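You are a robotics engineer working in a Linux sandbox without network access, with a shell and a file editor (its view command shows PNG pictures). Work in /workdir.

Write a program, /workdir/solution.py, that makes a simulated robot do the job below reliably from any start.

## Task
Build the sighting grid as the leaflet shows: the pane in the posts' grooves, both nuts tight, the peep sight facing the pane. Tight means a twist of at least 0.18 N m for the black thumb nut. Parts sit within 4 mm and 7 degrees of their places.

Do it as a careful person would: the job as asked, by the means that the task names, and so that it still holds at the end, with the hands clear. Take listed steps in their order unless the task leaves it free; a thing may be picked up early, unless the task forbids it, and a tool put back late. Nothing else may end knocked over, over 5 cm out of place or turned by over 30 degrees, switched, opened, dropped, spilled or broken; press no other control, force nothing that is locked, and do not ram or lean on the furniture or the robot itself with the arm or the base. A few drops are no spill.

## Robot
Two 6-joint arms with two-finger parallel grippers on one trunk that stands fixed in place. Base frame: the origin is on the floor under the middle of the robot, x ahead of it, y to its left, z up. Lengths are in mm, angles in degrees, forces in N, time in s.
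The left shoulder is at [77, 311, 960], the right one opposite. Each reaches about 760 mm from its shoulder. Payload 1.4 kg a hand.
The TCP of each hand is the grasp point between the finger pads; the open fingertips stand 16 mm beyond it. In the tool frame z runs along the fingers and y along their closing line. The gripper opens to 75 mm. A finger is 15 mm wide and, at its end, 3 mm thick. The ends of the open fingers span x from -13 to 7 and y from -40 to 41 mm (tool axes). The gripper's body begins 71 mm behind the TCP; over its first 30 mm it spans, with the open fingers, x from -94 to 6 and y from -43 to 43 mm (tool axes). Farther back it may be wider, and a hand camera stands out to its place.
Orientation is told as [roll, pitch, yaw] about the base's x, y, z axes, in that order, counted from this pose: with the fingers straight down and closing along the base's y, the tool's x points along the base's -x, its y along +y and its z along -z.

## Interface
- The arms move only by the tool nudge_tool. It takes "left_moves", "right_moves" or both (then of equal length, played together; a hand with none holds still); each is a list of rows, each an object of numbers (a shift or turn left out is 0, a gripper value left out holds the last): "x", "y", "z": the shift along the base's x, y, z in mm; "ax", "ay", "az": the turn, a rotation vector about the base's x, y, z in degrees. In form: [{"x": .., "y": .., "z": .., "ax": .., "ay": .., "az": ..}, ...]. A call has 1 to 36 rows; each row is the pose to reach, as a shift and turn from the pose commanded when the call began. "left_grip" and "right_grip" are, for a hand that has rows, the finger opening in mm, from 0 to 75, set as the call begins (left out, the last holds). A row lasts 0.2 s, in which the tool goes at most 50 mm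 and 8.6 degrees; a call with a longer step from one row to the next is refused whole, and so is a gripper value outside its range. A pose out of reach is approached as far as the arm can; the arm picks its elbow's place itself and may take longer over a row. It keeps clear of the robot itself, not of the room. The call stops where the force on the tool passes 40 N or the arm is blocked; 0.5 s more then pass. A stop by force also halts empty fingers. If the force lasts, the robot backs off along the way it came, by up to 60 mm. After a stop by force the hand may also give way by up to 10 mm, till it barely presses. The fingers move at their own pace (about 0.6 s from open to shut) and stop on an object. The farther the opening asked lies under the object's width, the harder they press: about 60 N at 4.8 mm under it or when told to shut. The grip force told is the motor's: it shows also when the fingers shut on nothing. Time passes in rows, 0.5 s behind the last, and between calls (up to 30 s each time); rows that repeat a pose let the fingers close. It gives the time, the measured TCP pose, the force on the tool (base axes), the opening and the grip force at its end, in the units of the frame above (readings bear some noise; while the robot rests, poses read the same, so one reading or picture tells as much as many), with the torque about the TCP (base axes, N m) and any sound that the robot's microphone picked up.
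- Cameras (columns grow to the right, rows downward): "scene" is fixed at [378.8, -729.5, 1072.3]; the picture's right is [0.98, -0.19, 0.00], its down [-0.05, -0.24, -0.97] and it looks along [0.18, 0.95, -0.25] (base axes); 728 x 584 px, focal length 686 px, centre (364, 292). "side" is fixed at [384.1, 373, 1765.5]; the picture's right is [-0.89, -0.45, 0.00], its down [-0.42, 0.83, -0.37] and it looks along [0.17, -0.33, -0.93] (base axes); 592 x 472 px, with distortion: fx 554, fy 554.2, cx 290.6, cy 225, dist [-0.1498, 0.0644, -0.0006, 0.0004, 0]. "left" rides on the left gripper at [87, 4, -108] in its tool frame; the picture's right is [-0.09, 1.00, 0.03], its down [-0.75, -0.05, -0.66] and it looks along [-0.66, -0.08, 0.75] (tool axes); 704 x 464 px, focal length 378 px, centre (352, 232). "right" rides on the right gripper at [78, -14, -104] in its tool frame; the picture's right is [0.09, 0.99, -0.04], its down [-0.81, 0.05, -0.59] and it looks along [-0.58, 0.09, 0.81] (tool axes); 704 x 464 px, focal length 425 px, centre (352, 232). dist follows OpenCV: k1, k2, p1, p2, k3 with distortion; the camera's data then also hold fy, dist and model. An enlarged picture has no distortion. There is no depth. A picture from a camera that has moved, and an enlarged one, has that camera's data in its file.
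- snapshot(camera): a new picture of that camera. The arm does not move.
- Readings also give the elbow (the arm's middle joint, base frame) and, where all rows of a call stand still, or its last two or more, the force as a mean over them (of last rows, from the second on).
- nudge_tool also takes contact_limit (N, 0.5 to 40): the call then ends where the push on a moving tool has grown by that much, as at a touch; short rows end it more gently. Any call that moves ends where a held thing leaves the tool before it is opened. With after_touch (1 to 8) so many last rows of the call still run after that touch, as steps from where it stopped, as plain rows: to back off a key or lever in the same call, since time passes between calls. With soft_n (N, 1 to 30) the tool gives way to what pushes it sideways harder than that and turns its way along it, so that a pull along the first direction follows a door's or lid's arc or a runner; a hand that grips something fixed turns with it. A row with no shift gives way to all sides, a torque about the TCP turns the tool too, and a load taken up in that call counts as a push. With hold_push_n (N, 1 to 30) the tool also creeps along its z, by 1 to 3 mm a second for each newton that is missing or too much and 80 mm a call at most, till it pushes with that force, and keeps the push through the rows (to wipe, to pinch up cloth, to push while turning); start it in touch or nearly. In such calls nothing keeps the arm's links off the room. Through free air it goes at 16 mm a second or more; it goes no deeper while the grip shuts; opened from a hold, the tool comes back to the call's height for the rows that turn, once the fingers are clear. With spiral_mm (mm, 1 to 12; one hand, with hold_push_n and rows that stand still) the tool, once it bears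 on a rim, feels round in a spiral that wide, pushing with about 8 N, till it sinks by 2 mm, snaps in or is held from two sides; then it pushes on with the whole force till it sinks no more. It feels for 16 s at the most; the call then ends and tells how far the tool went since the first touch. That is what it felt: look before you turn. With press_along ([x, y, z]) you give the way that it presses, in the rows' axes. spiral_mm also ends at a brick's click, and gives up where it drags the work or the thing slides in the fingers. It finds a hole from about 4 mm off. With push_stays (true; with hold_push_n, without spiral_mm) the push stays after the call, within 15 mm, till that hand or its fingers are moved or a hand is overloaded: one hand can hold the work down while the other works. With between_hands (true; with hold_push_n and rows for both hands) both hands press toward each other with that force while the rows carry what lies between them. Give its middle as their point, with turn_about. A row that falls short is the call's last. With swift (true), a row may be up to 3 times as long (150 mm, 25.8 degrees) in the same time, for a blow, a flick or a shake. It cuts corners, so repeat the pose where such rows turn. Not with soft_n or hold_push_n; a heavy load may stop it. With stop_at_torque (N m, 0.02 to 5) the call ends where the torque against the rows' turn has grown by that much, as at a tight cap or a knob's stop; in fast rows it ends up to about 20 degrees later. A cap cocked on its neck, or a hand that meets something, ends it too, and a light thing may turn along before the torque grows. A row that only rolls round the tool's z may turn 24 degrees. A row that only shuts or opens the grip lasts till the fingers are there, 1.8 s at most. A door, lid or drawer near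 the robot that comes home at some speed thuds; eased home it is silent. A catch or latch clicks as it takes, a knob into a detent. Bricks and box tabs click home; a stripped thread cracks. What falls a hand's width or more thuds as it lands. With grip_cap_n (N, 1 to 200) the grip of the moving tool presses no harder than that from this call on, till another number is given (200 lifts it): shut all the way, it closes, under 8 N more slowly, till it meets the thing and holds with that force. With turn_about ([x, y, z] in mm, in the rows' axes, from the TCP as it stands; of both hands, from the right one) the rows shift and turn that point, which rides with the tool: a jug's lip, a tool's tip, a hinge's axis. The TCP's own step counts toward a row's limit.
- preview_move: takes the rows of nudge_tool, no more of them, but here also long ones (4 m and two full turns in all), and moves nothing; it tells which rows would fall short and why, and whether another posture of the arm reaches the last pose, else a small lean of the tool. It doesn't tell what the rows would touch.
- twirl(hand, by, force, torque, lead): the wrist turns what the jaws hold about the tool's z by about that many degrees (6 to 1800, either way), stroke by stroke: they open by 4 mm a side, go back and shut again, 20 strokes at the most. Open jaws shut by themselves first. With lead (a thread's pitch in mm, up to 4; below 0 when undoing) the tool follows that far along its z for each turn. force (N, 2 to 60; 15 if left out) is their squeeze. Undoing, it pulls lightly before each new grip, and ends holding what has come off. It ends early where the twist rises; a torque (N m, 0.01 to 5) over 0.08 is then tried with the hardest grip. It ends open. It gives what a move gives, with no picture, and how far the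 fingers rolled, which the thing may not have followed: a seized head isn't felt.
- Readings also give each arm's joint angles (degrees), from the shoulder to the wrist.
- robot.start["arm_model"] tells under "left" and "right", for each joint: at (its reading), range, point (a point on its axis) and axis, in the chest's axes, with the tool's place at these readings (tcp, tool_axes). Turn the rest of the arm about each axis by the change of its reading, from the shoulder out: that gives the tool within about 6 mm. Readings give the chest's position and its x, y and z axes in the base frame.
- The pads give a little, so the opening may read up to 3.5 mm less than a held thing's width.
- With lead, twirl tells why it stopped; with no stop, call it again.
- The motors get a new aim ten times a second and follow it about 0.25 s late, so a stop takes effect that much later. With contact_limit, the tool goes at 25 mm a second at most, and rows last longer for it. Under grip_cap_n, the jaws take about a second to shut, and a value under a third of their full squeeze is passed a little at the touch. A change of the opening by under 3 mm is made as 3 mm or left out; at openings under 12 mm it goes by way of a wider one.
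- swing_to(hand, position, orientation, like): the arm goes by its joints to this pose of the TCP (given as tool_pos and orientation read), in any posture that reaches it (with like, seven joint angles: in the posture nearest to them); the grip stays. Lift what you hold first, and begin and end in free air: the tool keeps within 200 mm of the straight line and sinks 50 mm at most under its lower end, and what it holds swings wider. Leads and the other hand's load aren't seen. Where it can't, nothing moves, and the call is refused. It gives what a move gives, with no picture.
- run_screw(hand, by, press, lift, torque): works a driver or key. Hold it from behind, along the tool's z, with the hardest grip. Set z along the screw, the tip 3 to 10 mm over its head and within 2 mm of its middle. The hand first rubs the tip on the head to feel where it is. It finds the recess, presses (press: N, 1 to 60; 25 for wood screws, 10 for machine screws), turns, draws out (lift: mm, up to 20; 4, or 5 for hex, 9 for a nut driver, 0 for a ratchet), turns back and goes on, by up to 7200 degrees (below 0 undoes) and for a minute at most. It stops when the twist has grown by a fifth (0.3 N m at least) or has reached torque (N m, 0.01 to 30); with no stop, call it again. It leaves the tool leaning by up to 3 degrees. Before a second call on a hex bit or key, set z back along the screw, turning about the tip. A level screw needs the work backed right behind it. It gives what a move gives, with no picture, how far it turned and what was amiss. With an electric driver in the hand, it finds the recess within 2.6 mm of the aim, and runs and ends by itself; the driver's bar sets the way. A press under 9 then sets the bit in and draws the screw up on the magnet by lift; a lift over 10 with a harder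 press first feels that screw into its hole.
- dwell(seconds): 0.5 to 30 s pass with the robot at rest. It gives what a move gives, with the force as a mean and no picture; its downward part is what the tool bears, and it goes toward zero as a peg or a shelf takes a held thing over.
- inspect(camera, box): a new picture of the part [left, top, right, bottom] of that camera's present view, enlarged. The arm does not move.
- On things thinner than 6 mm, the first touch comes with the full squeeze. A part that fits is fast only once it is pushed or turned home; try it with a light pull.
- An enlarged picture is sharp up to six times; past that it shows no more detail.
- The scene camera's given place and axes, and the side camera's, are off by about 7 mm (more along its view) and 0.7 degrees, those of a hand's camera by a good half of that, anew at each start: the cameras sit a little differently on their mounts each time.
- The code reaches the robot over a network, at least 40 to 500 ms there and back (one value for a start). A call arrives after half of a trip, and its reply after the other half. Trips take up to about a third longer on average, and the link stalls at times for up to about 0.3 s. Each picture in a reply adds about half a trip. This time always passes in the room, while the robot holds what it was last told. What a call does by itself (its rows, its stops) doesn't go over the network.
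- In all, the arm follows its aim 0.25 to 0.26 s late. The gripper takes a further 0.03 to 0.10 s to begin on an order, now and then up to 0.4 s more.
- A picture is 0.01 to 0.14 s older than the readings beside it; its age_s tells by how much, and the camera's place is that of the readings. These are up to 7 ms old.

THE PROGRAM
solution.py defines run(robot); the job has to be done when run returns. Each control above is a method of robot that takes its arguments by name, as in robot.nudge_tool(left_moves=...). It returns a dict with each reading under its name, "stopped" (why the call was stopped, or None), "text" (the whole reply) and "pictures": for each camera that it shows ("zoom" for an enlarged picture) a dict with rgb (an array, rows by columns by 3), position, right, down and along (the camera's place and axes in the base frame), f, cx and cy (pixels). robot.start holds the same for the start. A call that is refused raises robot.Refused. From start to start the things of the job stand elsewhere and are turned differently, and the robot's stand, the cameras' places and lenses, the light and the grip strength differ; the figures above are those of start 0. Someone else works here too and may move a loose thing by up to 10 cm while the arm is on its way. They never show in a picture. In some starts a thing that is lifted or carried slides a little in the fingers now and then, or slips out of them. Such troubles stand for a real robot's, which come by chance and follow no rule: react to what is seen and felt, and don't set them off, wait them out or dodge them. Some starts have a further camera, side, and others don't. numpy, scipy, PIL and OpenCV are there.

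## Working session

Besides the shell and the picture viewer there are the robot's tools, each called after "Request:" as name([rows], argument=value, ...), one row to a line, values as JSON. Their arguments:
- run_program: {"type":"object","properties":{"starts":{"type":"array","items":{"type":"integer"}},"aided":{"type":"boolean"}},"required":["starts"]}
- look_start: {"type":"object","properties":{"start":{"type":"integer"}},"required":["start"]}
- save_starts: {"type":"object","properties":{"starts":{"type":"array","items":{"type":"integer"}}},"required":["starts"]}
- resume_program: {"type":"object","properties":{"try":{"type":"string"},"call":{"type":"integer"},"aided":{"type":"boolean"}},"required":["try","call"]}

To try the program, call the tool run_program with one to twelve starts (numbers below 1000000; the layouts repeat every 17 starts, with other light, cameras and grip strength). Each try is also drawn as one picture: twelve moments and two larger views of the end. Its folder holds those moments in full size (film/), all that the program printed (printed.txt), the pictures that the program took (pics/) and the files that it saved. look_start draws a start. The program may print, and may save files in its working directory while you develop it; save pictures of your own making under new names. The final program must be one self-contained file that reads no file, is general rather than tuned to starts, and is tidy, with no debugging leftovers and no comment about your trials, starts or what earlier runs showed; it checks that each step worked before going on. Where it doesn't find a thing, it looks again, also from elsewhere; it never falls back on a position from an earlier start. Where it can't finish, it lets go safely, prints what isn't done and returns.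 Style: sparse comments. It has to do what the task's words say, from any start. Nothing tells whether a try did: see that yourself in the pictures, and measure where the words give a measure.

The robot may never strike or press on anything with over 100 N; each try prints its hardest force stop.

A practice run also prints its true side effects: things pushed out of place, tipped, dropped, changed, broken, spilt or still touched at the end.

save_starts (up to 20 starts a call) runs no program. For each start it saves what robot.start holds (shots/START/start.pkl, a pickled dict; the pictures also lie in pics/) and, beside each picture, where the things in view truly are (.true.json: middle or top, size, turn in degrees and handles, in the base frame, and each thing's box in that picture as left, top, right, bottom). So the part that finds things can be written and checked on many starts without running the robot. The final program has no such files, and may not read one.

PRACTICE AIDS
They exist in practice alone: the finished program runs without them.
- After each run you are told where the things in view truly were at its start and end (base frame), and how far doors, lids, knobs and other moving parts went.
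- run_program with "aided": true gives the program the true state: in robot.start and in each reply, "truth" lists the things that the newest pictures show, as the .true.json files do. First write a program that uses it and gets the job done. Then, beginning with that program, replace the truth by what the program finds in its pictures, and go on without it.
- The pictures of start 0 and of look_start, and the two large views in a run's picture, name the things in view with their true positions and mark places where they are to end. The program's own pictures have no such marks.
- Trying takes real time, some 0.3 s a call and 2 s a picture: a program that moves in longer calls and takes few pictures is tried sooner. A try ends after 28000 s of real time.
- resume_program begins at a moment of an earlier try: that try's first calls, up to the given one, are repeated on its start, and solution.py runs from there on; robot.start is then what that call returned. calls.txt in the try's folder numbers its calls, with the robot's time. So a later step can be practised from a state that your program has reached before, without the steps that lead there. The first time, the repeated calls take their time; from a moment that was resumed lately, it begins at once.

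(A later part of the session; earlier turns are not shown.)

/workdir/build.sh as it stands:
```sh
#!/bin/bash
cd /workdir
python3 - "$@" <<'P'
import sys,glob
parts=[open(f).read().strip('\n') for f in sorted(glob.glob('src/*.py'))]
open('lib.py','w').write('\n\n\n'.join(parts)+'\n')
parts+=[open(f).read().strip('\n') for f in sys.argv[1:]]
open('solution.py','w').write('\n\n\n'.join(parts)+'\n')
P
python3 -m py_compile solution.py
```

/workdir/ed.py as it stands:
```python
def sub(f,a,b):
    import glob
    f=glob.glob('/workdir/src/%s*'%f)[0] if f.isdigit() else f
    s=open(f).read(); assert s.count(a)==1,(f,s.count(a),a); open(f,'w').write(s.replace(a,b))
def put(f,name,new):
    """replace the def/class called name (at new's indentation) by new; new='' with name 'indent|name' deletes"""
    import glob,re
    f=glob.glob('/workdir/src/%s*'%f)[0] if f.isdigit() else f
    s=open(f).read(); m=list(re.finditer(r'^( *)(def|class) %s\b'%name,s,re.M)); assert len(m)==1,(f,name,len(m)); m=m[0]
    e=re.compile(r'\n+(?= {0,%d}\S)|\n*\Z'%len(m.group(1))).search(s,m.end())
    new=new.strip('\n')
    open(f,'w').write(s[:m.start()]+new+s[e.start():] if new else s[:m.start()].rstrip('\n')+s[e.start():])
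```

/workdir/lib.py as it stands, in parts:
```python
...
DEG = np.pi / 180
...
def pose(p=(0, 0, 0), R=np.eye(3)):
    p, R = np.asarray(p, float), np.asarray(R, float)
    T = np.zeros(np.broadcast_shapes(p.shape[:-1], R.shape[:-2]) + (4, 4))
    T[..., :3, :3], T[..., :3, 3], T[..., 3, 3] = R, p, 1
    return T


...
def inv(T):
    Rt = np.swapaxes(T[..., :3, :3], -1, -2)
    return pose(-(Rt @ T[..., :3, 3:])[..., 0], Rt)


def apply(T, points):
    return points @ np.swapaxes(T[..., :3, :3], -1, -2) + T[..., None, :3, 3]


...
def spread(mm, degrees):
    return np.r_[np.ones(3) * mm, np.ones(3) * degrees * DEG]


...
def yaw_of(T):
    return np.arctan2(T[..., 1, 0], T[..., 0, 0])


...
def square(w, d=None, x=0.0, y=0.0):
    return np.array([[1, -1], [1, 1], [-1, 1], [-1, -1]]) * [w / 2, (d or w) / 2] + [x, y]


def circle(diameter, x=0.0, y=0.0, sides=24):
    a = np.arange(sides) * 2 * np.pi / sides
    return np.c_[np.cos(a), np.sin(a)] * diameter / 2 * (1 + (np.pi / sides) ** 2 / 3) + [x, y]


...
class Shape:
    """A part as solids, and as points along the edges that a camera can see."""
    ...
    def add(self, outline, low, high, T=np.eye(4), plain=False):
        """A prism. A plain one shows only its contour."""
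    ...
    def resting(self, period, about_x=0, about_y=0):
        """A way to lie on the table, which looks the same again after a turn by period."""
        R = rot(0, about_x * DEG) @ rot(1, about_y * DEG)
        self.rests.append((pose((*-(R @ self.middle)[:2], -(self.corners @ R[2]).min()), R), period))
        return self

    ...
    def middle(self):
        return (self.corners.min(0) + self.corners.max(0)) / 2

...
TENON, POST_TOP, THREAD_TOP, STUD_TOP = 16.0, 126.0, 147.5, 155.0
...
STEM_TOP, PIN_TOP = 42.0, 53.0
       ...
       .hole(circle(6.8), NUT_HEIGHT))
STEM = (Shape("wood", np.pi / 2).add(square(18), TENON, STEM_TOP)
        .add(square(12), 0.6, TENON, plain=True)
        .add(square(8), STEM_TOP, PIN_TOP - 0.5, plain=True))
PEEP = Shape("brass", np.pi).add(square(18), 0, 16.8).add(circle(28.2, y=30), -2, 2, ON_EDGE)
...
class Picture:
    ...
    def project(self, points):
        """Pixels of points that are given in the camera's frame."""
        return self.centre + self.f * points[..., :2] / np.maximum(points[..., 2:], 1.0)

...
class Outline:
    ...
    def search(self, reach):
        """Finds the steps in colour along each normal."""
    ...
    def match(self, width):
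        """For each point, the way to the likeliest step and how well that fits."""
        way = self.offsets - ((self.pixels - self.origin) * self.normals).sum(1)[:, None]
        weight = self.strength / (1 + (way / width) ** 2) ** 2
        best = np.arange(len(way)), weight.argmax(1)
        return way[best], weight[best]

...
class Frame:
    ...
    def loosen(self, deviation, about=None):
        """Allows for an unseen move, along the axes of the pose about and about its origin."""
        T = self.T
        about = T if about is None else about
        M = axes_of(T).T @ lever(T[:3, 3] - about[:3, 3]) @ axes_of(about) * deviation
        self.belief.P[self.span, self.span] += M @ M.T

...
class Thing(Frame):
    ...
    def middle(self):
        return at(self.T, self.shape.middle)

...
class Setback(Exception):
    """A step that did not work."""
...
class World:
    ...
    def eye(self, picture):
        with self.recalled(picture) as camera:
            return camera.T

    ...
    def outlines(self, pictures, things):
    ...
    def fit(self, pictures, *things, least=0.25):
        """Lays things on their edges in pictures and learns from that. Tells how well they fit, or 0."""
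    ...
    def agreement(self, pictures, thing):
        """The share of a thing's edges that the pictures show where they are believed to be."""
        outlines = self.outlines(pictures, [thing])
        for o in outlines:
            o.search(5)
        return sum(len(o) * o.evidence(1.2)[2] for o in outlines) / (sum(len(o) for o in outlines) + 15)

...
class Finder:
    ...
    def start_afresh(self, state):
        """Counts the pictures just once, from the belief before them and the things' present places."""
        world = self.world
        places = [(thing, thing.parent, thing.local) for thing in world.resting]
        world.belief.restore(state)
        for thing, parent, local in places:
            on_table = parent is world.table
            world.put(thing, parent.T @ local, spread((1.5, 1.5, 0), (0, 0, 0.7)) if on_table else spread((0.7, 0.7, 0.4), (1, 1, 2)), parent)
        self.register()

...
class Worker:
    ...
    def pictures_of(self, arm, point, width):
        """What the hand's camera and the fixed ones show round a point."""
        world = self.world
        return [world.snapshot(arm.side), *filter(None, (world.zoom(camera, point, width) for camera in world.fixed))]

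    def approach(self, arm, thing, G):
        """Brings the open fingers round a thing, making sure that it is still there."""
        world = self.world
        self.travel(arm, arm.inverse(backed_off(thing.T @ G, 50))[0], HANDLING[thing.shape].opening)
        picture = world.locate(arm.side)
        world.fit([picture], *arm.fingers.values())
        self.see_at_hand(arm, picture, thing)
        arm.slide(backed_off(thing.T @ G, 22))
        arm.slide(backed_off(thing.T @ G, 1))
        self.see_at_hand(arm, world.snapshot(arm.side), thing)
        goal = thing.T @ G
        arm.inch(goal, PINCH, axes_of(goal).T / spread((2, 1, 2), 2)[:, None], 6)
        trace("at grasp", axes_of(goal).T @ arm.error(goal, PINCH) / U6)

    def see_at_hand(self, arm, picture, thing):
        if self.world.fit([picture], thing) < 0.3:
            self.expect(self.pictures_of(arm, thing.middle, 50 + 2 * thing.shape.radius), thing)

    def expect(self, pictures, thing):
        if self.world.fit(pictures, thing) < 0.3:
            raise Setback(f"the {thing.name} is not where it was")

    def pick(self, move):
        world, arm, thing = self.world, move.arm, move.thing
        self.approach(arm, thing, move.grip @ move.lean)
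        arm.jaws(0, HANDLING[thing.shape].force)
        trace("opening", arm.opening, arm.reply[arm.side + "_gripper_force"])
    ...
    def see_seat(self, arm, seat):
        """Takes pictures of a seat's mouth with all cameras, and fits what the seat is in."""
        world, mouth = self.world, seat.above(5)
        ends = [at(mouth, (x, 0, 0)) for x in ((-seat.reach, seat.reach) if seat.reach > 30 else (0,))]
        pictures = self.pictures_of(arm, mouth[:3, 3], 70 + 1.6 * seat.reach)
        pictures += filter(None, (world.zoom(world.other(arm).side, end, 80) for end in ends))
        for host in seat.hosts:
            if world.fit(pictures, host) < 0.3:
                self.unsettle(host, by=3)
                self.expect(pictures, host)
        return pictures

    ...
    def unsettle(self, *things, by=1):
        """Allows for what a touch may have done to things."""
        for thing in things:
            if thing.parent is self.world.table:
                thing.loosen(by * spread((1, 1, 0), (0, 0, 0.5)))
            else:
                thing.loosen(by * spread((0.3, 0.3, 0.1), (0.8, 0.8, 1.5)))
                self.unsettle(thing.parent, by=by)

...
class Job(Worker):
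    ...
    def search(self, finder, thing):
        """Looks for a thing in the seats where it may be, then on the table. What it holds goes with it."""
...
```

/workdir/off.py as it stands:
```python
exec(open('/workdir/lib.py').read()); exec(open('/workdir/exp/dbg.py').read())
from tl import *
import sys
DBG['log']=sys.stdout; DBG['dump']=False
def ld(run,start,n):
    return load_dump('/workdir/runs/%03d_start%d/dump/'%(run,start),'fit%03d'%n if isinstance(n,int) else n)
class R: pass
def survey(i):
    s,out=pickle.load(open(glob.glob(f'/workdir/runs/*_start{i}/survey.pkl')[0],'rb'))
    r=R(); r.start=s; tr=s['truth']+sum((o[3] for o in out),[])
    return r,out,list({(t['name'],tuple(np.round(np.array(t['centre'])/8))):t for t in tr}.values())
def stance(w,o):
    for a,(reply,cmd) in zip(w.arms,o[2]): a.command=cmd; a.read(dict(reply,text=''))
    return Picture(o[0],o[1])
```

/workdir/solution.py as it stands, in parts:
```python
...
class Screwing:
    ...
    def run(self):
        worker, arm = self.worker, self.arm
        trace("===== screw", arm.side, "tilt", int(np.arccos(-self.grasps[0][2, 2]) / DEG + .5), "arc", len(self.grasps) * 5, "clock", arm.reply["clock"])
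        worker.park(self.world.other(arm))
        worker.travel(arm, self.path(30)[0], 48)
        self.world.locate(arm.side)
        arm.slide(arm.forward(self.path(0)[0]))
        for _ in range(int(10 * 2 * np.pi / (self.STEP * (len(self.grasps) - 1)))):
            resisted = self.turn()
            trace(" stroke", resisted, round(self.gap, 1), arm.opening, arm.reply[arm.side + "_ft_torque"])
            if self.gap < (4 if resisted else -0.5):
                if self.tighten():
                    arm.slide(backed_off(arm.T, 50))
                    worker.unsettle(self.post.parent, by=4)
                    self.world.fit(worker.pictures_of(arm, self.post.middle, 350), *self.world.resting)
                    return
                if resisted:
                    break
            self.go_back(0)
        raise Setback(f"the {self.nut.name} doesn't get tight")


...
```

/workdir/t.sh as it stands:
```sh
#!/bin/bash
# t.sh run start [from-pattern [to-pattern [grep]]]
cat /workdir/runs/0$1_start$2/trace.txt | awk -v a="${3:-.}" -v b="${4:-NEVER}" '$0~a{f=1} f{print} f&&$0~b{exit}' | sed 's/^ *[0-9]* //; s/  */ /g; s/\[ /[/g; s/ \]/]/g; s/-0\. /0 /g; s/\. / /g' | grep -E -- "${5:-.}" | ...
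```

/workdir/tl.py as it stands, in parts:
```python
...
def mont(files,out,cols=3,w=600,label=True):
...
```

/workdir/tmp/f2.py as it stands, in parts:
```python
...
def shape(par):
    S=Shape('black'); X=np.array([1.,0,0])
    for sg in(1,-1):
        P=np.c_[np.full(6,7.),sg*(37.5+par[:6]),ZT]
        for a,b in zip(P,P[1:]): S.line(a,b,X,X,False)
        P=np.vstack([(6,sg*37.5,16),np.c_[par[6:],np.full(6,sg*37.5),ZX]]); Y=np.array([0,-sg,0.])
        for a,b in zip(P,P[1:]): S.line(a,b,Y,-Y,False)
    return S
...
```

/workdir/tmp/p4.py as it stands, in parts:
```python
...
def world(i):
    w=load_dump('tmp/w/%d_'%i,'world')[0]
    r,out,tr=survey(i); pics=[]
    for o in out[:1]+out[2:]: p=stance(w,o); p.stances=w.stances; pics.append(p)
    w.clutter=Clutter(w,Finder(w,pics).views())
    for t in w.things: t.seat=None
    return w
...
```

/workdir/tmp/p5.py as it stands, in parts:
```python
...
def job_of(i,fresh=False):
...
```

Request:
run_program(starts=[4,8,10,11,13,15,16,9], aided=true)

```text
start 4: the program ran to its end; ended at 1582 s after 801 calls; force stops 0; side effects: none; picture: runs/036_start4/film.png
truly, at the start (base frame, mm): grid frame base middle [542.0, -91.0, 748.0], turned -104.0 degrees; grooved post middle [464.0, 97.0, 820.0], turned 82.0 degrees; grooved post middle [526.0, 88.0, 820.0], turned -86.0 degrees; grid pane middle [447.0, -271.0, 795.0], turned 4.0 degrees; top rail middle [346.0, -53.0, 745.0], turned -127.0 degrees; sight stem middle [369.0, 63.0, 764.0], turned 169.0 degrees; peep sight middle [319.0, 110.0, 759.0], turned -149.0 degrees; black thumb nut middle [455.0, -385.0, 745.0], turned -87.0 degrees; black thumb nut middle [381.0, -178.0, 745.0], turned -159.0 degrees; pane holder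 middle [447.0, -269.0, 749.0], turned -86.0 degrees; thick thumb middle [505.0, 304.0, 765.0], turned -126.0 degrees; wrist stand middle [532.0, 405.0, 768.0], turned -86.0 degrees; long finger joint middle [558.0, 574.0, 773.0], turned -104.0 degrees; wooden palm middle [578.0, 305.0, 785.0], turned -121.0 degrees; prism arm middle [374.0, -430.0, 752.0], turned -125.0 degrees; peg board middle [592.0, 596.0, 747.0], turned -104.0 degrees
truly, at the end (base frame, mm): grid frame base middle [542.0, -90.0, 748.0], turned -105.0 degrees; grooved post middle [569.0, -174.0, 821.0], turned 72.0 degrees; grooved post middle [607.0, -31.0, 821.0], turned -108.0 degrees; grid pane middle [588.0, -103.0, 813.0], turned 76.0 degrees; top rail middle [589.0, -103.0, 877.0], turned -105.0 degrees; sight stem middle [491.0, -77.0, 770.0], turned -106.0 degrees; peep sight middle [491.0, -77.0, 807.0], turned -108.0 degrees; black thumb nut middle [607.0, -31.0, 892.0], turned -75.0 degrees; black thumb nut middle [569.0, -174.0, 892.0], turned -174.0 degrees; pane holder middle [447.0, -269.0, 749.0], turned -86.0 degrees; post holder middle [524.0, 87.0, 748.0], turned -97.0 degrees; leaflet middle [761.0, -102.0, 870.0], turned -95.0 degrees; thick thumb middle [505.0, 304.0, 765.0], turned -126.0 degrees; wooden palm middle [578.0, 305.0, 785.0], turned -121.0 degrees; brass column middle [565.0, -436.0, 814.0], turned -96.0 degrees; column holder middle [565.0, -436.0, 751.0], turned -96.0 degrees
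Setback: the stem is not where it was
Setback: the stem is not where it was
Setback: the stem is not where it was
Not done 1580.5

start 8: the program ran to its end; ended at 1315 s after 614 calls; force stops 0; side effects: none; picture: runs/036_start8/film.png
truly, at the start (base frame, mm): grid frame base middle [435.0, 157.0, 752.0], turned -69.0 degrees; grooved post middle [307.0, 272.0, 824.0], turned 39.0 degrees; grooved post middle [356.0, 310.0, 824.0], turned 140.0 degrees; grid pane middle [512.0, -34.0, 799.0], turned 14.0 degrees; top rail middle [342.0, -89.0, 749.0], turned -88.0 degrees; sight stem middle [556.0, 451.0, 768.0], turned 173.0 degrees; peep sight middle [582.0, 232.0, 763.0], turned 8.0 degrees; black thumb nut middle [408.0, -76.0, 749.0], turned 164.0 degrees; black thumb nut middle [323.0, 41.0, 749.0], turned 74.0 degrees; post holder middle [356.0, 310.0, 752.0], turned -52.0 degrees; pane holder middle [511.0, -32.0, 753.0], turned -76.0 degrees; brass column middle [519.0, -178.0, 818.0], turned -28.0 degrees; column holder middle [519.0, -178.0, 755.0], turned -28.0 degrees; prism arm middle [395.0, -283.0, 756.0], turned -68.0 degrees; thick thumb middle [305.0, 540.0, 769.0], turned -103.0 degrees; wooden palm middle [525.0, 541.0, 789.0], turned -87.0 degrees
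truly, at the end (base frame, mm): grid frame base middle [435.0, 157.0, 752.0], turned -69.0 degrees; grooved post middle [453.0, 244.0, 825.0], turned -71.0 degrees; grooved post middle [506.0, 105.0, 825.0], turned 108.0 degrees; grid pane middle [479.0, 175.0, 817.0], turned -69.0 degrees; top rail middle [480.0, 175.0, 881.0], turned -69.0 degrees; sight stem middle [386.0, 139.0, 774.0], turned 111.0 degrees; peep sight middle [386.0, 139.0, 811.0], turned -68.0 degrees; black thumb nut middle [506.0, 105.0, 896.0], turned 118.0 degrees; black thumb nut middle [453.0, 244.0, 896.0], turned 68.0 degrees; thick thumb middle [305.0, 540.0, 769.0], turned -103.0 degrees; wooden palm middle [525.0, 541.0, 789.0], turned -87.0 degrees; post holder middle [355.0, 311.0, 752.0], turned -51.0 degrees; prism arm middle [395.0, -283.0, 756.0], turned -68.0 degrees; wrist stand middle [442.0, 685.0, 772.0], turned -95.0 degrees; lucida board middle [595.0, -389.0, 769.0], turned -63.0 degrees; brass column middle [519.0, -178.0, 818.0], turned -28.0 degrees
Done 1313.8

start 10: the program ran to its end; ended at 1158 s after 648 calls; force stops 0; side effects: none; picture: runs/036_start10/film.png
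truly, at the start (base frame, mm): grid frame base middle [457.0, -3.0, 752.0], turned -95.0 degrees; grooved post middle [486.0, -189.0, 824.0], turned -65.0 degrees; grooved post middle [427.0, -207.0, 824.0], turned -80.0 degrees; grid pane middle [490.0, 176.0, 799.0], turned 169.0 degrees; top rail middle [326.0, -8.0, 749.0], turned -101.0 degrees; sight stem middle [390.0, 237.0, 768.0], turned 176.0 degrees; peep sight middle [574.0, 46.0, 763.0], turned 22.0 degrees; black thumb nut middle [267.0, -18.0, 749.0], turned 97.0 degrees; black thumb nut middle [314.0, -124.0, 749.0], turned -87.0 degrees; brass column middle [430.0, -356.0, 818.0], turned -74.0 degrees; post holder middle [427.0, -207.0, 752.0], turned 107.0 degrees; column holder middle [430.0, -356.0, 755.0], turned -74.0 degrees; prism arm middle [313.0, -395.0, 756.0], turned -102.0 degrees; pane holder middle [490.0, 174.0, 753.0], turned 79.0 degrees; wooden palm middle [476.0, 350.0, 789.0], turned -93.0 degrees; lucida board middle [460.0, -572.0, 769.0], turned -70.0 degrees
truly, at the end (base frame, mm): grid frame base middle [457.0, -3.0, 752.0], turned -95.0 degrees; grooved post middle [498.0, -80.0, 825.0], turned 82.0 degrees; grooved post middle [511.0, 67.0, 825.0], turned -97.0 degrees; grid pane middle [504.0, -7.0, 817.0], turned 85.0 degrees; top rail middle [505.0, -8.0, 881.0], turned -94.0 degrees; sight stem middle [405.0, 2.0, 774.0], turned 174.0 degrees; peep sight middle [405.0, 2.0, 811.0], turned 84.0 degrees; black thumb nut middle [511.0, 67.0, 896.0], turned 148.0 degrees; black thumb nut middle [498.0, -80.0, 896.0], turned -158.0 degrees; brass column middle [430.0, -356.0, 818.0], turned -74.0 degrees; thick thumb middle [387.0, 438.0, 769.0], turned -131.0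 degrees; prism arm middle [313.0, -395.0, 756.0], turned -102.0 degrees; wrist stand middle [423.0, 582.0, 772.0], turned -34.0 degrees; wooden palm middle [476.0, 350.0, 789.0], turned -93.0 degrees; lucida board middle [460.0, -572.0, 769.0], turned -70.0 degrees; column holder middle [430.0, -356.0, 755.0], turned -74.0 degrees
Done 1158.0

start 11: the program ran to its end; ended at 1745 s after 773 calls; force stops 0; side effects: none; picture: runs/036_start11/film.png
truly, at the start (base frame, mm): grid frame base middle [493.0, -19.0, 754.0], turned -77.0 degrees; grooved post middle [474.0, 144.0, 826.0], turned -86.0 degrees; grooved post middle [533.0, 161.0, 826.0], turned 106.0 degrees; grid pane middle [606.0, -209.0, 801.0], turned -22.0 degrees; top rail middle [337.0, 241.0, 751.0], turned 105.0 degrees; sight stem middle [523.0, 263.0, 770.0], turned -81.0 degrees; peep sight middle [435.0, -187.0, 765.0], turned 134.0 degrees; black thumb nut middle [654.0, 1.0, 751.0], turned -119.0 degrees; black thumb nut middle [494.0, -241.0, 751.0], turned 45.0 degrees; brass column middle [557.0, -300.0, 820.0], turned -110.0 degrees; column holder middle [557.0, -300.0, 757.0], turned -110.0 degrees; thick thumb middle [440.0, 331.0, 771.0], turned -45.0 degrees; wooden palm middle [489.0, 399.0, 791.0], turned -88.0 degrees; prism arm middle [397.0, -429.0, 758.0], turned -106.0 degrees; long finger joint middle [416.0, 643.0, 779.0], turned -79.0 degrees; pane holder middle [607.0, -207.0, 755.0], turned -112.0 degrees
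truly, at the end (base frame, mm): grid frame base middle [492.0, -18.0, 754.0], turned -79.0 degrees; grooved post middle [524.0, 64.0, 827.0], turned -80.0 degrees; grooved post middle [554.0, -82.0, 827.0], turned 99.0 degrees; grid pane middle [539.0, -9.0, 819.0], turned -78.0 degrees; top rail middle [538.0, -9.0, 883.0], turned 102.0 degrees; sight stem middle [441.0, -29.0, 776.0], turned -168.0 degrees; peep sight middle [441.0, -29.0, 813.0], turned 102.0 degrees; black thumb nut middle [524.0, 64.0, 898.0], turned -99.0 degrees; black thumb nut middle [554.0, -82.0, 898.0], turned 28.0 degrees; prism arm middle [397.0, -429.0, 758.0], turned -106.0 degrees; wooden palm middle [489.0, 399.0, 791.0], turned -88.0 degrees; thick thumb middle [440.0, 331.0, 771.0], turned -45.0 degrees; lucida board middle [539.0, -540.0, 771.0], turned -78.0 degrees; wrist stand middle [527.0, 556.0, 774.0], turned -139.0 degrees; brass column middle [557.0, -300.0, 820.0], turned -110.0 degrees; peg board middle [437.0, 677.0, 753.0], turned -79.0 degrees
Done 1743.9

start 13: the program ran to its end; ended at 1608 s after 789 calls; force stops 0; side effects: none; picture: runs/036_start13/film.png
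truly, at the start (base frame, mm): grid frame base middle [480.0, 27.0, 757.0], turned -92.0 degrees; grooved post middle [375.0, 255.0, 828.0], turned -179.0 degrees; grooved post middle [437.0, 253.0, 828.0], turned -173.0 degrees; grid pane middle [560.0, -140.0, 804.0], turned 4.0 degrees; top rail middle [296.0, -158.0, 753.0], turned 86.0 degrees; sight stem middle [483.0, 191.0, 772.0], turned 160.0 degrees; peep sight middle [288.0, 121.0, 768.0], turned -64.0 degrees; black thumb nut middle [294.0, 206.0, 754.0], turned -142.0 degrees; black thumb nut middle [595.0, 30.0, 754.0], turned 95.0 degrees; thick thumb middle [351.0, 429.0, 774.0], turned -148.0 degrees; brass column middle [467.0, -284.0, 823.0], turned -135.0 degrees; wrist stand middle [485.0, 558.0, 777.0], turned -46.0 degrees; prism arm middle [362.0, -313.0, 760.0], turned -26.0 degrees; column holder middle [467.0, -284.0, 760.0], turned -135.0 degrees; pane holder middle [560.0, -138.0, 758.0], turned -86.0 degrees; long finger joint middle [425.0, 756.0, 781.0], turned -96.0 degrees
truly, at the end (base frame, mm): grid frame base middle [479.0, 28.0, 757.0], turned -93.0 degrees; grooved post middle [531.0, 99.0, 829.0], turned -94.0 degrees; grooved post middle [523.0, -48.0, 829.0], turned 85.0 degrees; grid pane middle [527.0, 26.0, 822.0], turned 87.0 degrees; top rail middle [527.0, 25.0, 885.0], turned 88.0 degrees; sight stem middle [428.0, 30.0, 778.0], turned 87.0 degrees; peep sight middle [428.0, 30.0, 816.0], turned -92.0 degrees; black thumb nut middle [531.0, 99.0, 901.0], turned -90.0 degrees; black thumb nut middle [523.0, -48.0, 901.0], turned 32.0 degrees; thick thumb middle [351.0, 429.0, 774.0], turned -148.0 degrees; lucida board middle [462.0, -528.0, 774.0], turned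 -90.0 degrees; brass column middle [467.0, -284.0, 823.0], turned -135.0 degrees; wrist stand middle [485.0, 558.0, 777.0], turned -46.0 degrees; prism arm middle [362.0, -313.0, 760.0], turned -26.0 degrees; wooden palm middle [558.0, 387.0, 793.0], turned -120.0 degrees; column holder middle [467.0, -284.0, 760.0], turned -135.0 degrees
Setback: the nut is not where it was
Setback: the stem is not where it was
Done 1607.3

start 15: the program ran to its end; ended at 1256 s after 667 calls; force stops 0; side effects: none; picture: runs/036_start15/film.png
truly, at the start (base frame, mm): grid frame base middle [489.0, 113.0, 750.0], turned -73.0 degrees; grooved post middle [369.0, 319.0, 821.0], turned 27.0 degrees; grooved post middle [429.0, 336.0, 821.0], turned 3.0 degrees; grid pane middle [505.0, -49.0, 797.0], turned 24.0 degrees; top rail middle [308.0, 109.0, 746.0], turned 103.0 degrees; sight stem middle [581.0, 333.0, 748.0], turned 39.0 degrees; peep sight middle [275.0, 354.0, 761.0], turned -15.0 degrees; black thumb nut middle [366.0, -94.0, 747.0], turned 72.0 degrees; black thumb nut middle [293.0, -24.0, 747.0], turned -114.0 degrees; thick thumb middle [333.0, 470.0, 767.0], turned -46.0 degrees; post holder middle [429.0, 336.0, 749.0], turned -75.0 degrees; pane holder middle [505.0, -47.0, 751.0], turned -66.0 degrees; prism arm middle [396.0, -217.0, 753.0], turned -51.0 degrees; wooden palm middle [493.0, 483.0, 786.0], turned -139.0 degrees; brass column middle [545.0, -177.0, 816.0], turned -76.0 degrees; column holder middle [545.0, -177.0, 753.0], turned -76.0 degrees
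truly, at the end (base frame, mm): grid frame base middle [489.0, 113.0, 750.0], turned -73.0 degrees; grooved post middle [514.0, 198.0, 822.0], turned -76.0 degrees; grooved post middle [557.0, 56.0, 822.0], turned 104.0 degrees; grid pane middle [535.0, 128.0, 815.0], turned -73.0 degrees; top rail middle [535.0, 128.0, 878.0], turned 107.0 degrees; sight stem middle [439.0, 98.0, 771.0], turned 17.0 degrees; peep sight middle [439.0, 97.0, 809.0], turned -73.0 degrees; black thumb nut middle [557.0, 56.0, 894.0], turned 135.0 degrees; black thumb nut middle [514.0, 198.0, 894.0], turned -88.0 degrees; thick thumb middle [333.0, 470.0, 767.0], turned -46.0 degrees; wooden palm middle [493.0, 483.0, 786.0], turned -139.0 degrees; post holder middle [427.0, 336.0, 749.0], turned -75.0 degrees; lucida board middle [522.0, -423.0, 767.0], turned -58.0 degrees; wrist stand middle [444.0, 725.0, 770.0], turned -64.0 degrees; prism arm middle [396.0, -217.0, 753.0], turned -51.0 degrees; brass column middle [545.0, -177.0, 816.0], turned -76.0 degrees
Setback: the nut is not where it was
Done 1255.7

start 16: the program ran to its end; ended at 1044 s after 583 calls; force stops 0; side effects: none; picture: runs/036_start16/film.png
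truly, at the start (base frame, mm): grid frame base middle [426.0, -97.0, 754.0], turned 72.0 degrees; grooved post middle [388.0, -239.0, 825.0], turned 73.0 degrees; grooved post middle [447.0, -257.0, 825.0], turned -95.0 degrees; grid pane middle [456.0, 98.0, 801.0], turned 31.0 degrees; top rail middle [395.0, -359.0, 750.0], turned 7.0 degrees; sight stem middle [237.0, 42.0, 769.0], turned -136.0 degrees; peep sight middle [309.0, 7.0, 764.0], turned -6.0 degrees; black thumb nut middle [266.0, -231.0, 751.0], turned 173.0 degrees; black thumb nut middle [251.0, -322.0, 751.0], turned -163.0 degrees; post holder middle [447.0, -257.0, 753.0], turned -107.0 degrees; pane holder middle [455.0, 99.0, 755.0], turned -59.0 degrees; prism arm middle [272.0, -514.0, 757.0], turned -135.0 degrees; brass column middle [506.0, -461.0, 820.0], turned -136.0 degrees; column holder middle [506.0, -461.0, 757.0], turned -136.0 degrees; thick thumb middle [425.0, 240.0, 771.0], turned -148.0 degrees; wooden palm middle [475.0, 314.0, 790.0], turned -144.0 degrees
truly, at the end (base frame, mm): grid frame base middle [426.0, -97.0, 754.0], turned 72.0 degrees; grooved post middle [357.0, -153.0, 826.0], turned 70.0 degrees; grooved post middle [403.0, -12.0, 826.0], turned -111.0 degrees; grid pane middle [381.0, -83.0, 819.0], turned 72.0 degrees; top rail middle [379.0, -82.0, 882.0], turned 72.0 degrees; sight stem middle [475.0, -113.0, 775.0], turned 162.0 degrees; peep sight middle [475.0, -113.0, 812.0], turned -108.0 degrees; black thumb nut middle [357.0, -153.0, 898.0], turned 39.0 degrees; black thumb nut middle [403.0, -12.0, 898.0], turned -34.0 degrees; brass column middle [506.0, -461.0, 820.0], turned -136.0 degrees; long finger joint middle [417.0, 583.0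, 778.0], turned -117.0 degrees; wrist stand middle [429.0, 421.0, 774.0], turned -111.0 degrees; prism arm middle [272.0, -514.0, 757.0], turned -135.0 degrees; long fingertip middle [515.0, 532.0, 779.0], turned -117.0 degrees; column holder middle [506.0, -461.0, 757.0], turned -136.0 degrees; wooden palm middle [475.0, 314.0, 790.0], turned -144.0 degrees
Done 1043.5

start 9: the program ran to its end; ended at 1344 s after 705 calls; force stops 0; side effects: none; picture: runs/036_start9/film.png
truly, at the start (base frame, mm): grid frame base middle [476.0, -81.0, 759.0], turned -106.0 degrees; grooved post middle [432.0, 87.0, 831.0], turned -95.0 degrees; grooved post middle [492.0, 71.0, 831.0], turned 173.0 degrees; grid pane middle [540.0, -270.0, 806.0], turned 7.0 degrees; top rail middle [339.0, 108.0, 756.0], turned -102.0 degrees; sight stem middle [636.0, -76.0, 775.0], turned 64.0 degrees; peep sight middle [697.0, 195.0, 770.0], turned 11.0 degrees; black thumb nut middle [379.0, -325.0, 756.0], turned 143.0 degrees; black thumb nut middle [398.0, -233.0, 756.0], turned -34.0 degrees; post holder middle [492.0, 71.0, 759.0], turned -105.0 degrees; thick thumb middle [476.0, 329.0, 776.0], turned -71.0 degrees; pane holder middle [539.0, -268.0, 760.0], turned -83.0 degrees; prism arm middle [381.0, -400.0, 763.0], turned -138.0 degrees; wooden palm middle [592.0, 349.0, 796.0], turned -151.0 degrees; brass column middle [551.0, -390.0, 825.0], turned -62.0 degrees; column holder middle [551.0, -390.0, 762.0], turned -62.0 degrees
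truly, at the end (base frame, mm): grid frame base middle [476.0, -81.0, 759.0], turned -106.0 degrees; grooved post middle [543.0, -23.0, 832.0], turned -108.0 degrees; grooved post middle [502.0, -166.0, 832.0], turned 71.0 degrees; grid pane middle [522.0, -94.0, 824.0], turned 74.0 degrees; top rail middle [523.0, -94.0, 888.0], turned -106.0 degrees; sight stem middle [427.0, -67.0, 781.0], turned 75.0 degrees; peep sight middle [427.0, -67.0, 818.0], turned -105.0 degrees; black thumb nut middle [502.0, -166.0, 903.0], turned 153.0 degrees; black thumb nut middle [543.0, -23.0, 903.0], turned -50.0 degrees; prism arm middle [381.0, -400.0, 763.0], turned -138.0 degrees; brass column middle [551.0, -390.0, 825.0], turned -62.0 degrees; lucida board middle [437.0, -621.0, 776.0], turned -80.0 degrees; thick thumb middle [476.0, 329.0, 776.0], turned -71.0 degrees; wrist stand middle [538.0, 475.0, 779.0], turned -69.0 degrees; column holder middle [551.0, -390.0, 762.0], turned -62.0 degrees; long finger joint middle [539.0, 593.0, 784.0], turned -99.0 degrees
Done 1343.3
```

```bash
cd /workdir; cp solution.py tmp/sol_036.py; mkdir -p bak; cp -r src bak/src036; for s in 4 8 9 10 11 13 15 16; do echo == $s; ./t.sh 36 $s . NEVER '=== screw|nudge|stroke True|SETBACK' | sed -E 's/^ nudge ([0-9]) ([-0-9.]*) .*\] (.*)/n\1:\2(\3)/; s/^ stroke True ([-0-9.]*).*/T\1/; s/===== screw//; s/clock.*//' | tr '\n' ' '; echo; done; cat runs/036_start4/printed.txt
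```

```text
== 4
 left tilt 60 arc 90  T0.1 n0:0.11(0.0) n9:0.4(55.1) n9:0.55(54.7)  right tilt 45 arc 130  T0.5 n0:0.09(0.0) n9:0.3(54.5) n9:0.56(55.5) SETBACK the stem is not where it was SETBACK the stem is not where it was SETBACK the stem is not where it was 
== 8
 left tilt 0 arc 230  T0.8 n0:0.04(0.0) n9:0.38(59.1) n9:0.5(59.0)  left tilt 35 arc 150  T2.5 n0:0.1(0.0) n9:0.43(59.0) n9:0.58(59.1) 
== 9
 right tilt 40 arc 110  T0.4 n0:0.08(0.1) n9:0.45(60.6) n9:0.51(60.0)  right tilt 5 arc 225  T1.7 n0:0.05(0.1) n9:0.38(60.0) n9:0.52(60.1) 
== 10
 left tilt 35 arc 135  T1.3 n0:0.07(0.2) n9:0.44(59.0) n9:0.44(58.8)  right tilt 25 arc 140  T1.7 n0:0.07(0.2) n9:0.43(59.1) n9:0.62(58.6) 
== 11
 left tilt 45 arc 135  T1.0 n0:0.09(0.0) n9:0.45(54.5) n9:0.52(54.0)  right tilt 55 arc 130  T0.6 n0:0.1(0.0) n9:0.31(54.1) n9:0.36(53.6) 
== 13
SETBACK the nut is not where it was  left tilt 40 arc 130  T1.3 n0:0.11(0.0) n9:0.43(54.0) n9:0.56(53.9)  right tilt 40 arc 135  T1.3 n0:0.11(0.0) n9:0.44(53.9) n9:0.56(53.5) SETBACK the stem is not where it was 
== 15
 left tilt 10 arc 215  T0.8 n0:0.05(0.0) n9:0.36(50.2) n9:0.51(49.8) SETBACK the nut is not where it was  left tilt 45 arc 110  T0.3 n0:0.13(0.0) n9:0.46(49.7) n9:0.33(49.8) 
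== 16
 right tilt 0 arc 235  T0.3 n0:0.05(0.1) n9:0.37(52.1) n9:0.41(51.6)  right tilt 5 arc 225  T0.5 n0:0.07(0.1) n9:0.37(52.1) n9:0.52(51.8) 
Setback: the stem is not where it was
Setback: the stem is not where it was
Setback: the stem is not where it was
Not done 1580.5
```

View /workdir/runs/036_start4/film.png

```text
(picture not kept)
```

```bash
cd /workdir && ./t.sh 36 4 '===== stem' NEVER | grep -E -B7 'SETBACK' | cut -c1-120; ./t.sh 36 4 '===== stem' NEVER 'SURVEY|=====|confirm stem'; grep stem runs/036_start4/truth.txt | head -4; for s in 13 15; do ./t.sh 36 $s | grep -E -B5 'SETBACK' | cut -c1-120; grep -E 'stem|nut' runs/036_start$s/truth.txt | awk '{z=$(NF-2)+0; if (z<775) print}' | head -8; done
```

```text
===== stem in the base right 0.5 tilt 40 clock 1223.8
 fit 267 all right base 0.36 lder 0.55 stem 0.14 ight 0.42
 fit 268 inger ri:91/0.54 ri:89/0.44 [0 0 0 0 0 0.]
 fit 269 stem ri:87/0.10 [0 0 0 0 0 0.]
 fit 270 stem ri:87/0.12 sc:162/0.09 si:117/0.26 [0 -0.1 -0.1 0 0 -0.]
SETBACK the stem is not where it was
--
SURVEY [] base 5/0 0 4 2 1 2 1 3 4 5 1 1
STEP 10 clock 1289.8
===== stem in the base left 0.6 tilt 40 clock 1289.8
 fit 303 all left base 0.63 lder 0.48 lder 0.42 post 0.66 pane 0.51 rail 0.49 stem 0.15 ight 0.75 post 0.30
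 fit 304 inger le:94/0.50 le:90/0.54 [0 -0.1 0.2 0 -0.1 -0.1]
 fit 305 stem le:91/0.15 [0 0 0 0 0 0.]
 fit 306 stem le:91/0.15 sc:162/0.29 [-0.1 -0.1 0.1 0 0 -0.1]
SETBACK the stem is not where it was
--
SURVEY [] base 5/0 0 4 2 1 3 1 3 4 5 1 0
STEP 11 clock 1366.9
===== stem in the base right 0.8 tilt 35 clock 1366.9
 fit 322 all right base 0.59 lder 0.45 lder 0.32 post 0.38 rail 0.60 nut 0.56 stem 0.19 ight 0.65 post 0.45
 fit 323 inger ri:91/0.53 ri:89/0.46 [-0.3 0.2 0.1 0 0 0.]
 fit 324 stem ri:84/0.19 [0 0 0 0 0 0.]
 fit 325 stem ri:84/0.20 sc:162/0.26 [0 -0.1 0 0 0 -0.1]
SETBACK the stem is not where it was
===== stem in the base right 0.5 tilt 40 clock 1223.8
confirm stem 0.56
SURVEY [] base 5/0 0 4 2 1 2 1 3 4 5 1 1
===== stem in the base left 0.6 tilt 40 clock 1289.8
confirm stem 0.52
SURVEY [] base 5/0 0 4 2 1 3 1 3 4 5 1 0
===== stem in the base right 0.8 tilt 35 clock 1366.9
confirm stem 0.58
SURVEY [] base 5/0 0 4 3 1 3 2 3 4 5 1 0
===== stem in the base left 0.8 tilt 45 clock 1442.8
===== peep sight on the stem right 1.1 tilt 29 clock 1519.9
2  sight stem [369.0, 63.0, 764.0] 169.0 0
344  sight stem [369.0, 64.0, 789.0] 169.0 0
345  sight stem [490.0, -75.0, 797.0] -105.0 1
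349  sight stem [489.0, -76.0, 788.0] -106.0 1
===== nut on stud 1 left 0.6 tilt 44 clock 451.5
 fit 185 all left base 0.51 lder 0.81 lder 0.43 post 0.62 post 0.57 pane 0.81 rail 0.44 nut 0.00 nut 0.43 stem 0.54 ight
 fit 186 inger le:95/0.48 le:98/0.63 [0 0 0.1 0 0 -0.]
 fit 187 nut le:69/0.00 [0 0 0 0 0 0.]
 fit 188 nut le:69/0.00 sc:120/0.00 [0 0 0 0 0 0.]
SETBACK the nut is not where it was
--
===== stem in the base left 0.5 tilt 40 clock 1330.1
 fit 307 all left base 0.47 lder 0.92 post 0.52 post 0.69 pane 0.58 rail 0.38 stem 0.25 nut 0.49
 fit 308 inger le:95/0.41 le:97/0.57 [-0.1 0.1 0.1 0 0 -0.]
 fit 309 stem le:92/0.24 [0 0 0 0 0 0.]
 fit 310 stem le:92/0.23 sc:168/0.18 [0 0 0 0 0 0.]
SETBACK the stem is not where it was
2  sight stem [483.0, 191.0, 772.0] 160.0 0
2  black thumb nut [294.0, 206.0, 754.0] -142.0 0
2  black thumb nut [595.0, 30.0, 754.0] 95.0 0
90  black thumb nut [364.0, 163.0, 774.0] 94.0 1
94  black thumb nut [362.0, 164.0, 754.0] 94.0 0
184  black thumb nut [367.0, 72.0, 754.0] 94.0 0
===== nut on stud 2 left 0.6 tilt 49 clock 610.3
 fit 198 all left base 0.73 lder 0.36 nut 0.01
 fit 199 inger le:107/0.47 le:100/0.49 [0 0.1 0 0 0 -0.]
 fit 200 nut le:70/0.01 [0 0 0 0 0 0.]
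 fit 201 nut le:70/0.01 sc:89/0.00 si:86/0.00 [0 0 0 0 0 0.]
SETBACK the nut is not where it was
2  sight stem [581.0, 333.0, 748.0] 39.0 90
2  black thumb nut [366.0, -94.0, 747.0] 72.0 0
2  black thumb nut [293.0, -24.0, 747.0] -114.0 0
169  black thumb nut [293.0, -23.0, 773.0] -114.0 0
197  black thumb nut [319.0, -163.0, 747.0] 86.0 0
237  black thumb nut [319.0, -163.0, 774.0] 86.0 0
283  sight stem [291.0, 278.0, 765.0] -68.0 89
285  sight stem [289.0, 277.0, 748.0] -89.0 90
```

```bash
cd /workdir && export OMP_NUM_THREADS=1 OPENBLAS_NUM_THREADS=1; cat > tmp/p7.py <<'E'
def crop(w,p,t,size=300,pad=1.5):
    o=w.outlines([p],[t]); im=p.rgb[...,::-1]
    P=p.project(apply(inv(w.eye(p))@t.T,t.shape.corners)); c=(P.min(0)+P.max(0))/2; r=max(np.ptp(P,axis=0).max()/2*pad,20); k=size/2/r
    im=cv2.warpAffine(im,np.array([[k,0,size/2-k*c[0]],[0,k,size/2-k*c[1]]]),(size,size),flags=cv2.INTER_CUBIC)
    for x in o:
        x.search(5); wt=x.match(1.2*max(1,.3*x.scale.mean()))[1]
        for (u,v),g in zip((x.pixels-c)*k+size/2,wt): cv2.circle(im,(int(u*16),int(v*16)),16,(0,255,0) if g>.3 else (255,0,255),-1,16,4)
    return im
def sheet(ims,cols=4):
    ims=ims+[ims[0]*0]*(-len(ims)%cols); cv2.imwrite('tmp/a.png',np.vstack([np.hstack(ims[i:i+cols]) for i in range(0,len(ims),cols)]))
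def show(specs,cols=4,size=300,after=False):
    ims=[]
    for run,st,n in specs:
        w,pics,things=ld(run,st,n)
        if after: w.fit(pics,*things)
        ims+=[crop(w,p,things[0],size) for p in pics]
    sheet(ims,cols)
E
(cat tmp/p5.py tmp/p7.py; echo "show([(36,4,270),(36,4,305),(36,4,324),(36,13,309)],3,400)") | python3 -
```

```text
(no output)
```

View /workdir/tmp/a.png

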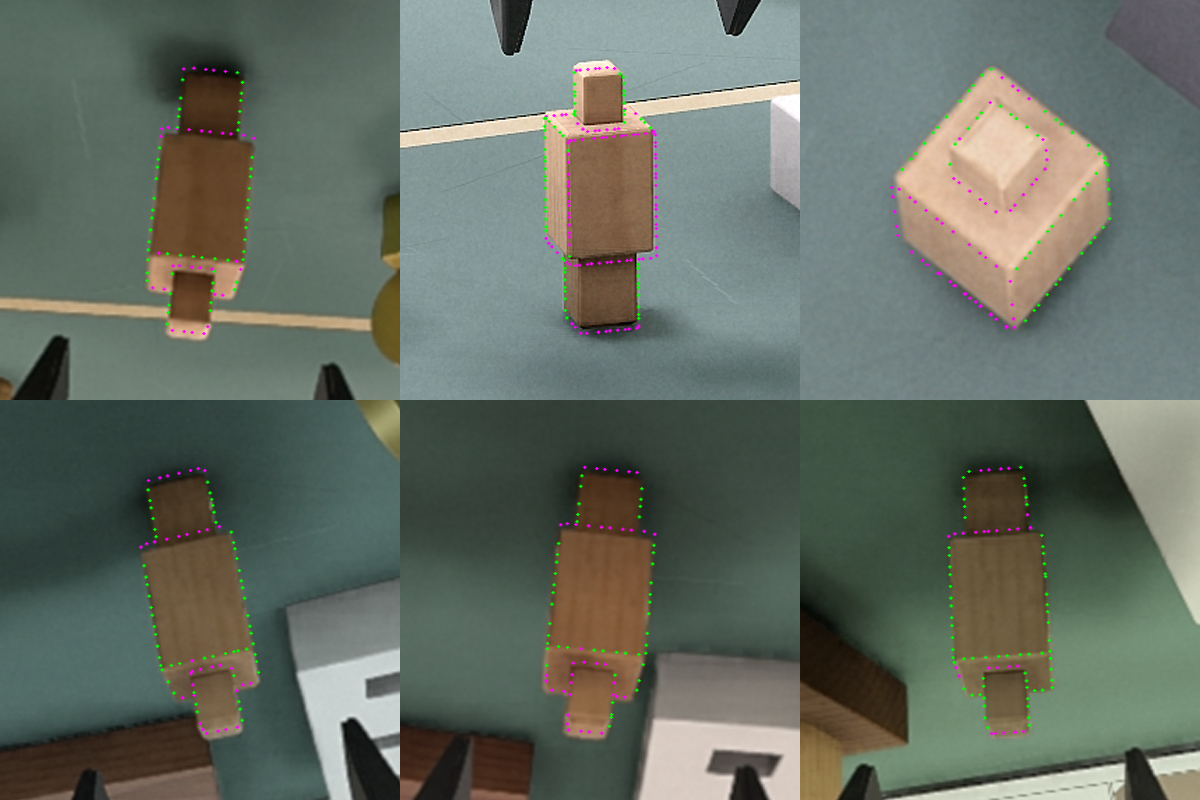

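```bash
cd /workdir && export OMP_NUM_THREADS=1 OPENBLAS_NUM_THREADS=1; (cat tmp/p5.py tmp/p7.py; cat <<'E'
specs=[(36,4,270),(36,4,306),(36,4,325),(36,13,310)]
def test(w0=18,t0=.6,t1=16,t2=42,t3=52.5,wt=12,wp=8):
    S=(Shape("wood", np.pi / 2).add(square(w0), t1, t2).add(square(wt), t0, t1, plain=True).add(square(wp), t2, t3, plain=True)); out=[]
    for s in specs:
        w,pics,(t,)=ld(*s); t.shape=S; t.loosen(spread((1.5,1.5,1),(0,0,3))); z=t.local[2,3]; w.fit(pics,t); out.append([*[w.agreement([p],t) for p in pics[:2]],t.local[2,3]])
    return np.array(out)
print(test())
base=dict(w0=18,t0=.6,t1=16,t2=42,t3=52.5,wt=12,wp=8)
for k in base:
    print(k,[test(**{k:base[k]+d})[:,:2].mean(0).round(2) for d in (-.6,-.3,.3,.6)])
E
) | python3 -
```

```text
[[0.54 0.39 0.7 ]
 [0.37 0.47 0.88]
 [0.58 0.45 0.96]
 [0.46 0.44 0.38]]
w0 [array([0.54, 0.45]), array([0.52, 0.44]), array([0.46, 0.44]), array([0.45, 0.44])]
t0 [array([0.44, 0.46]), array([0.45, 0.45]), array([0.51, 0.46]), array([0.49, 0.47])]
t1 [array([0.36, 0.36]), array([0.4 , 0.41]), array([0.53, 0.46]), array([0.51, 0.5 ])]
t2 [array([0.58, 0.58]), array([0.55, 0.54]), array([0.32, 0.35]), array([0.34, 0.39])]
t3 [array([0.48, 0.4 ]), array([0.51, 0.42]), array([0.45, 0.44]), array([0.45, 0.4 ])]
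wt [array([0.51, 0.45]), array([0.51, 0.44]), array([0.48, 0.43]), array([0.45, 0.43])]
wp [array([0.49, 0.43]), array([0.51, 0.44]), array([0.49, 0.43]), array([0.51, 0.46])]
```

```bash
cd /workdir && python3 - <<'E'
from ed import *
sub('25','Shape("wood", np.pi / 2).add(square(18), TENON, STEM_TOP)\n        .add(square(12), 0.6, TENON, plain=True)\n        .add(square(8), STEM_TOP, PIN_TOP - 0.5, plain=True))','Shape("wood", np.pi / 2).add(square(17.7), TENON + 0.4, STEM_TOP - 0.4)\n        .add(square(11.8), 0.6, TENON + 0.4, plain=True)\n        .add(square(8), STEM_TOP - 0.4, PIN_TOP - 0.5, plain=True))')
sub('20','''        self.rests.append((pose((*-(R @ self.middle)[:2], -(self.corners @ R[2]).min()), R), period))''','''        self.rests.append((pose((*-(R @ self.middle)[:2], -(self.corners @ R[2]).min(initial=0)), R), period))''')
sub('65','spread((1.5, 1.5, 0), (0, 0, 0.7))','spread((1.5, 1.5, 0.25), (0, 0, 60 / thing.shape.radius))')
put('80','see_at_hand','''
    def see_at_hand(self, arm, picture, thing):
        if self.world.fit([picture], thing) < 0.3:
            self.expect(self.pictures_of(arm, thing.middle, 50 + 2 * thing.shape.radius), thing)
''')
put('80','expect','''
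    def expect(self, pictures, thing):
        """Fits a thing that may have been nudged since it was last seen."""
        if self.world.fit(pictures, thing) < 0.3:
            self.unsettle(thing, by=3)
            if self.world.fit(pictures, thing) < 0.3:
                raise Setback(f"the {thing.name} is not where it was")
''')
sub('80','''            if world.fit(pictures, host) < 0.3:
                self.unsettle(host, by=3)
                self.expect(pictures, host)
''','''            self.expect(pictures, host)
''')
sub('80','spread((1, 1, 0), (0, 0, 0.5))','spread((1, 1, 0.05), (0, 0, 60 / thing.shape.radius))')
E
./build.sh exp/dbg.py; cat tmp/p4.py; export OMP_NUM_THREADS=1 OPENBLAS_NUM_THREADS=1; (cat tmp/p5.py; cat <<'E'
J=job_of(3,True); w=J.world
for t in w.things: print(t.name,t.middle.round(),round(yaw_of(t.T)/DEG))
print(w.table.place, w.arms[0].chain.low/DEG, w.arms[0].chain.high/DEG, w.arms[0].chain.tool)
E
) | python3 -; python3 - <<'E'
from tl import *
mont(['shots/3/pics/000_side.png','shots/3/pics/000_scene.png'],'tmp/a.png',2,640)
E
```

```text
from off import *
DBG['log']=open('/dev/null','w')
def world(i):
    w=load_dump('tmp/w/%d_'%i,'world')[0]
    r,out,tr=survey(i); pics=[]
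    for o in out[:1]+out[2:]: p=stance(w,o); p.stances=w.stances; pics.append(p)
    w.clutter=Clutter(w,Finder(w,pics).views())
    for t in w.things: t.seat=None
    return w
def why(w,t,T=None,lift=28):
    how=HANDLING[t.shape]; T=t.T if T is None else T
    for a in w.arms:
        space=Space(w,a,[t],True); tool=T@how.grasps
        q,cost=strain(a,np.stack([tool, shifted(tool, lift * UP), backed_off(tool, 25), backed_off(tool, 50)], 1))
        ok=(tool[:,2,2]<.1)&(np.abs(tool[:,2,1])<.3)&np.isfinite(cost).all(1)
        print(t.name,T[:3,3].round(),a.side,'reach',ok.sum(),end=' ')
        if not ok.any(): print(); continue
        Q=q[ok].reshape(-1,6); c,r=a.body(Q,how.opening); c=c[:,4:]; r=r[4:]
        hand=a.hand(how.opening); asr=apply(a.chain.forward(Q+a.joints.read-a.q),hand[:,:3])
        G=np.array([(space.boxes.distance(c)-r).min(1),(c[...,2]-space.floor-r).min(1),(w.clutter.distance(c)-r).min(1),(space.trunk.distance(asr)-hand[:,3]).min(1)-6]).reshape(4,-1,4).min(2)
        h=a.hand(how.opening); own=(np.min([s.outside(apply(how.grasps[ok], h[:, :3])) for s in t.shape.solids],0) - h[:, 3]).min(1)
        G=np.vstack([G,own]); k=np.argsort(-G.min(0))[:2]
        print('box,floor,clutter,trunk,own',*[(G[:,j].round(1),'tilt %d az %d'%(np.arctan2(-tool[ok][j][2,0],-tool[ok][j][2,2])/DEG,np.arctan2(-tool[ok][j][0,1],tool[ok][j][1,1])/DEG)) for j in k])
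3 11 base 3/0 0 1 1 2 2 2 1 2 1 2 2
base [371. 141. 755.] -89
pane holder [331. 295. 755.] 86
post holder [420. -63. 754.] 54
post [ 471. -100.  827.] -126
post [421. -63. 827.] 66
pane [331. 297. 802.] 176
rail [219. 140. 751.] 95
nut [267. -75. 752.] 3
nut [176. 117. 752.] -4
stem [370. 354. 770.] 41
peep sight [224. 340. 766.] 113
[ -2.15   8.13 743.96] [-173.  -88.    2.  -88.  -88. -118.] [148. 118. 175.  88.  88. 118.] [ 43.96  -0.01 166.36]
```

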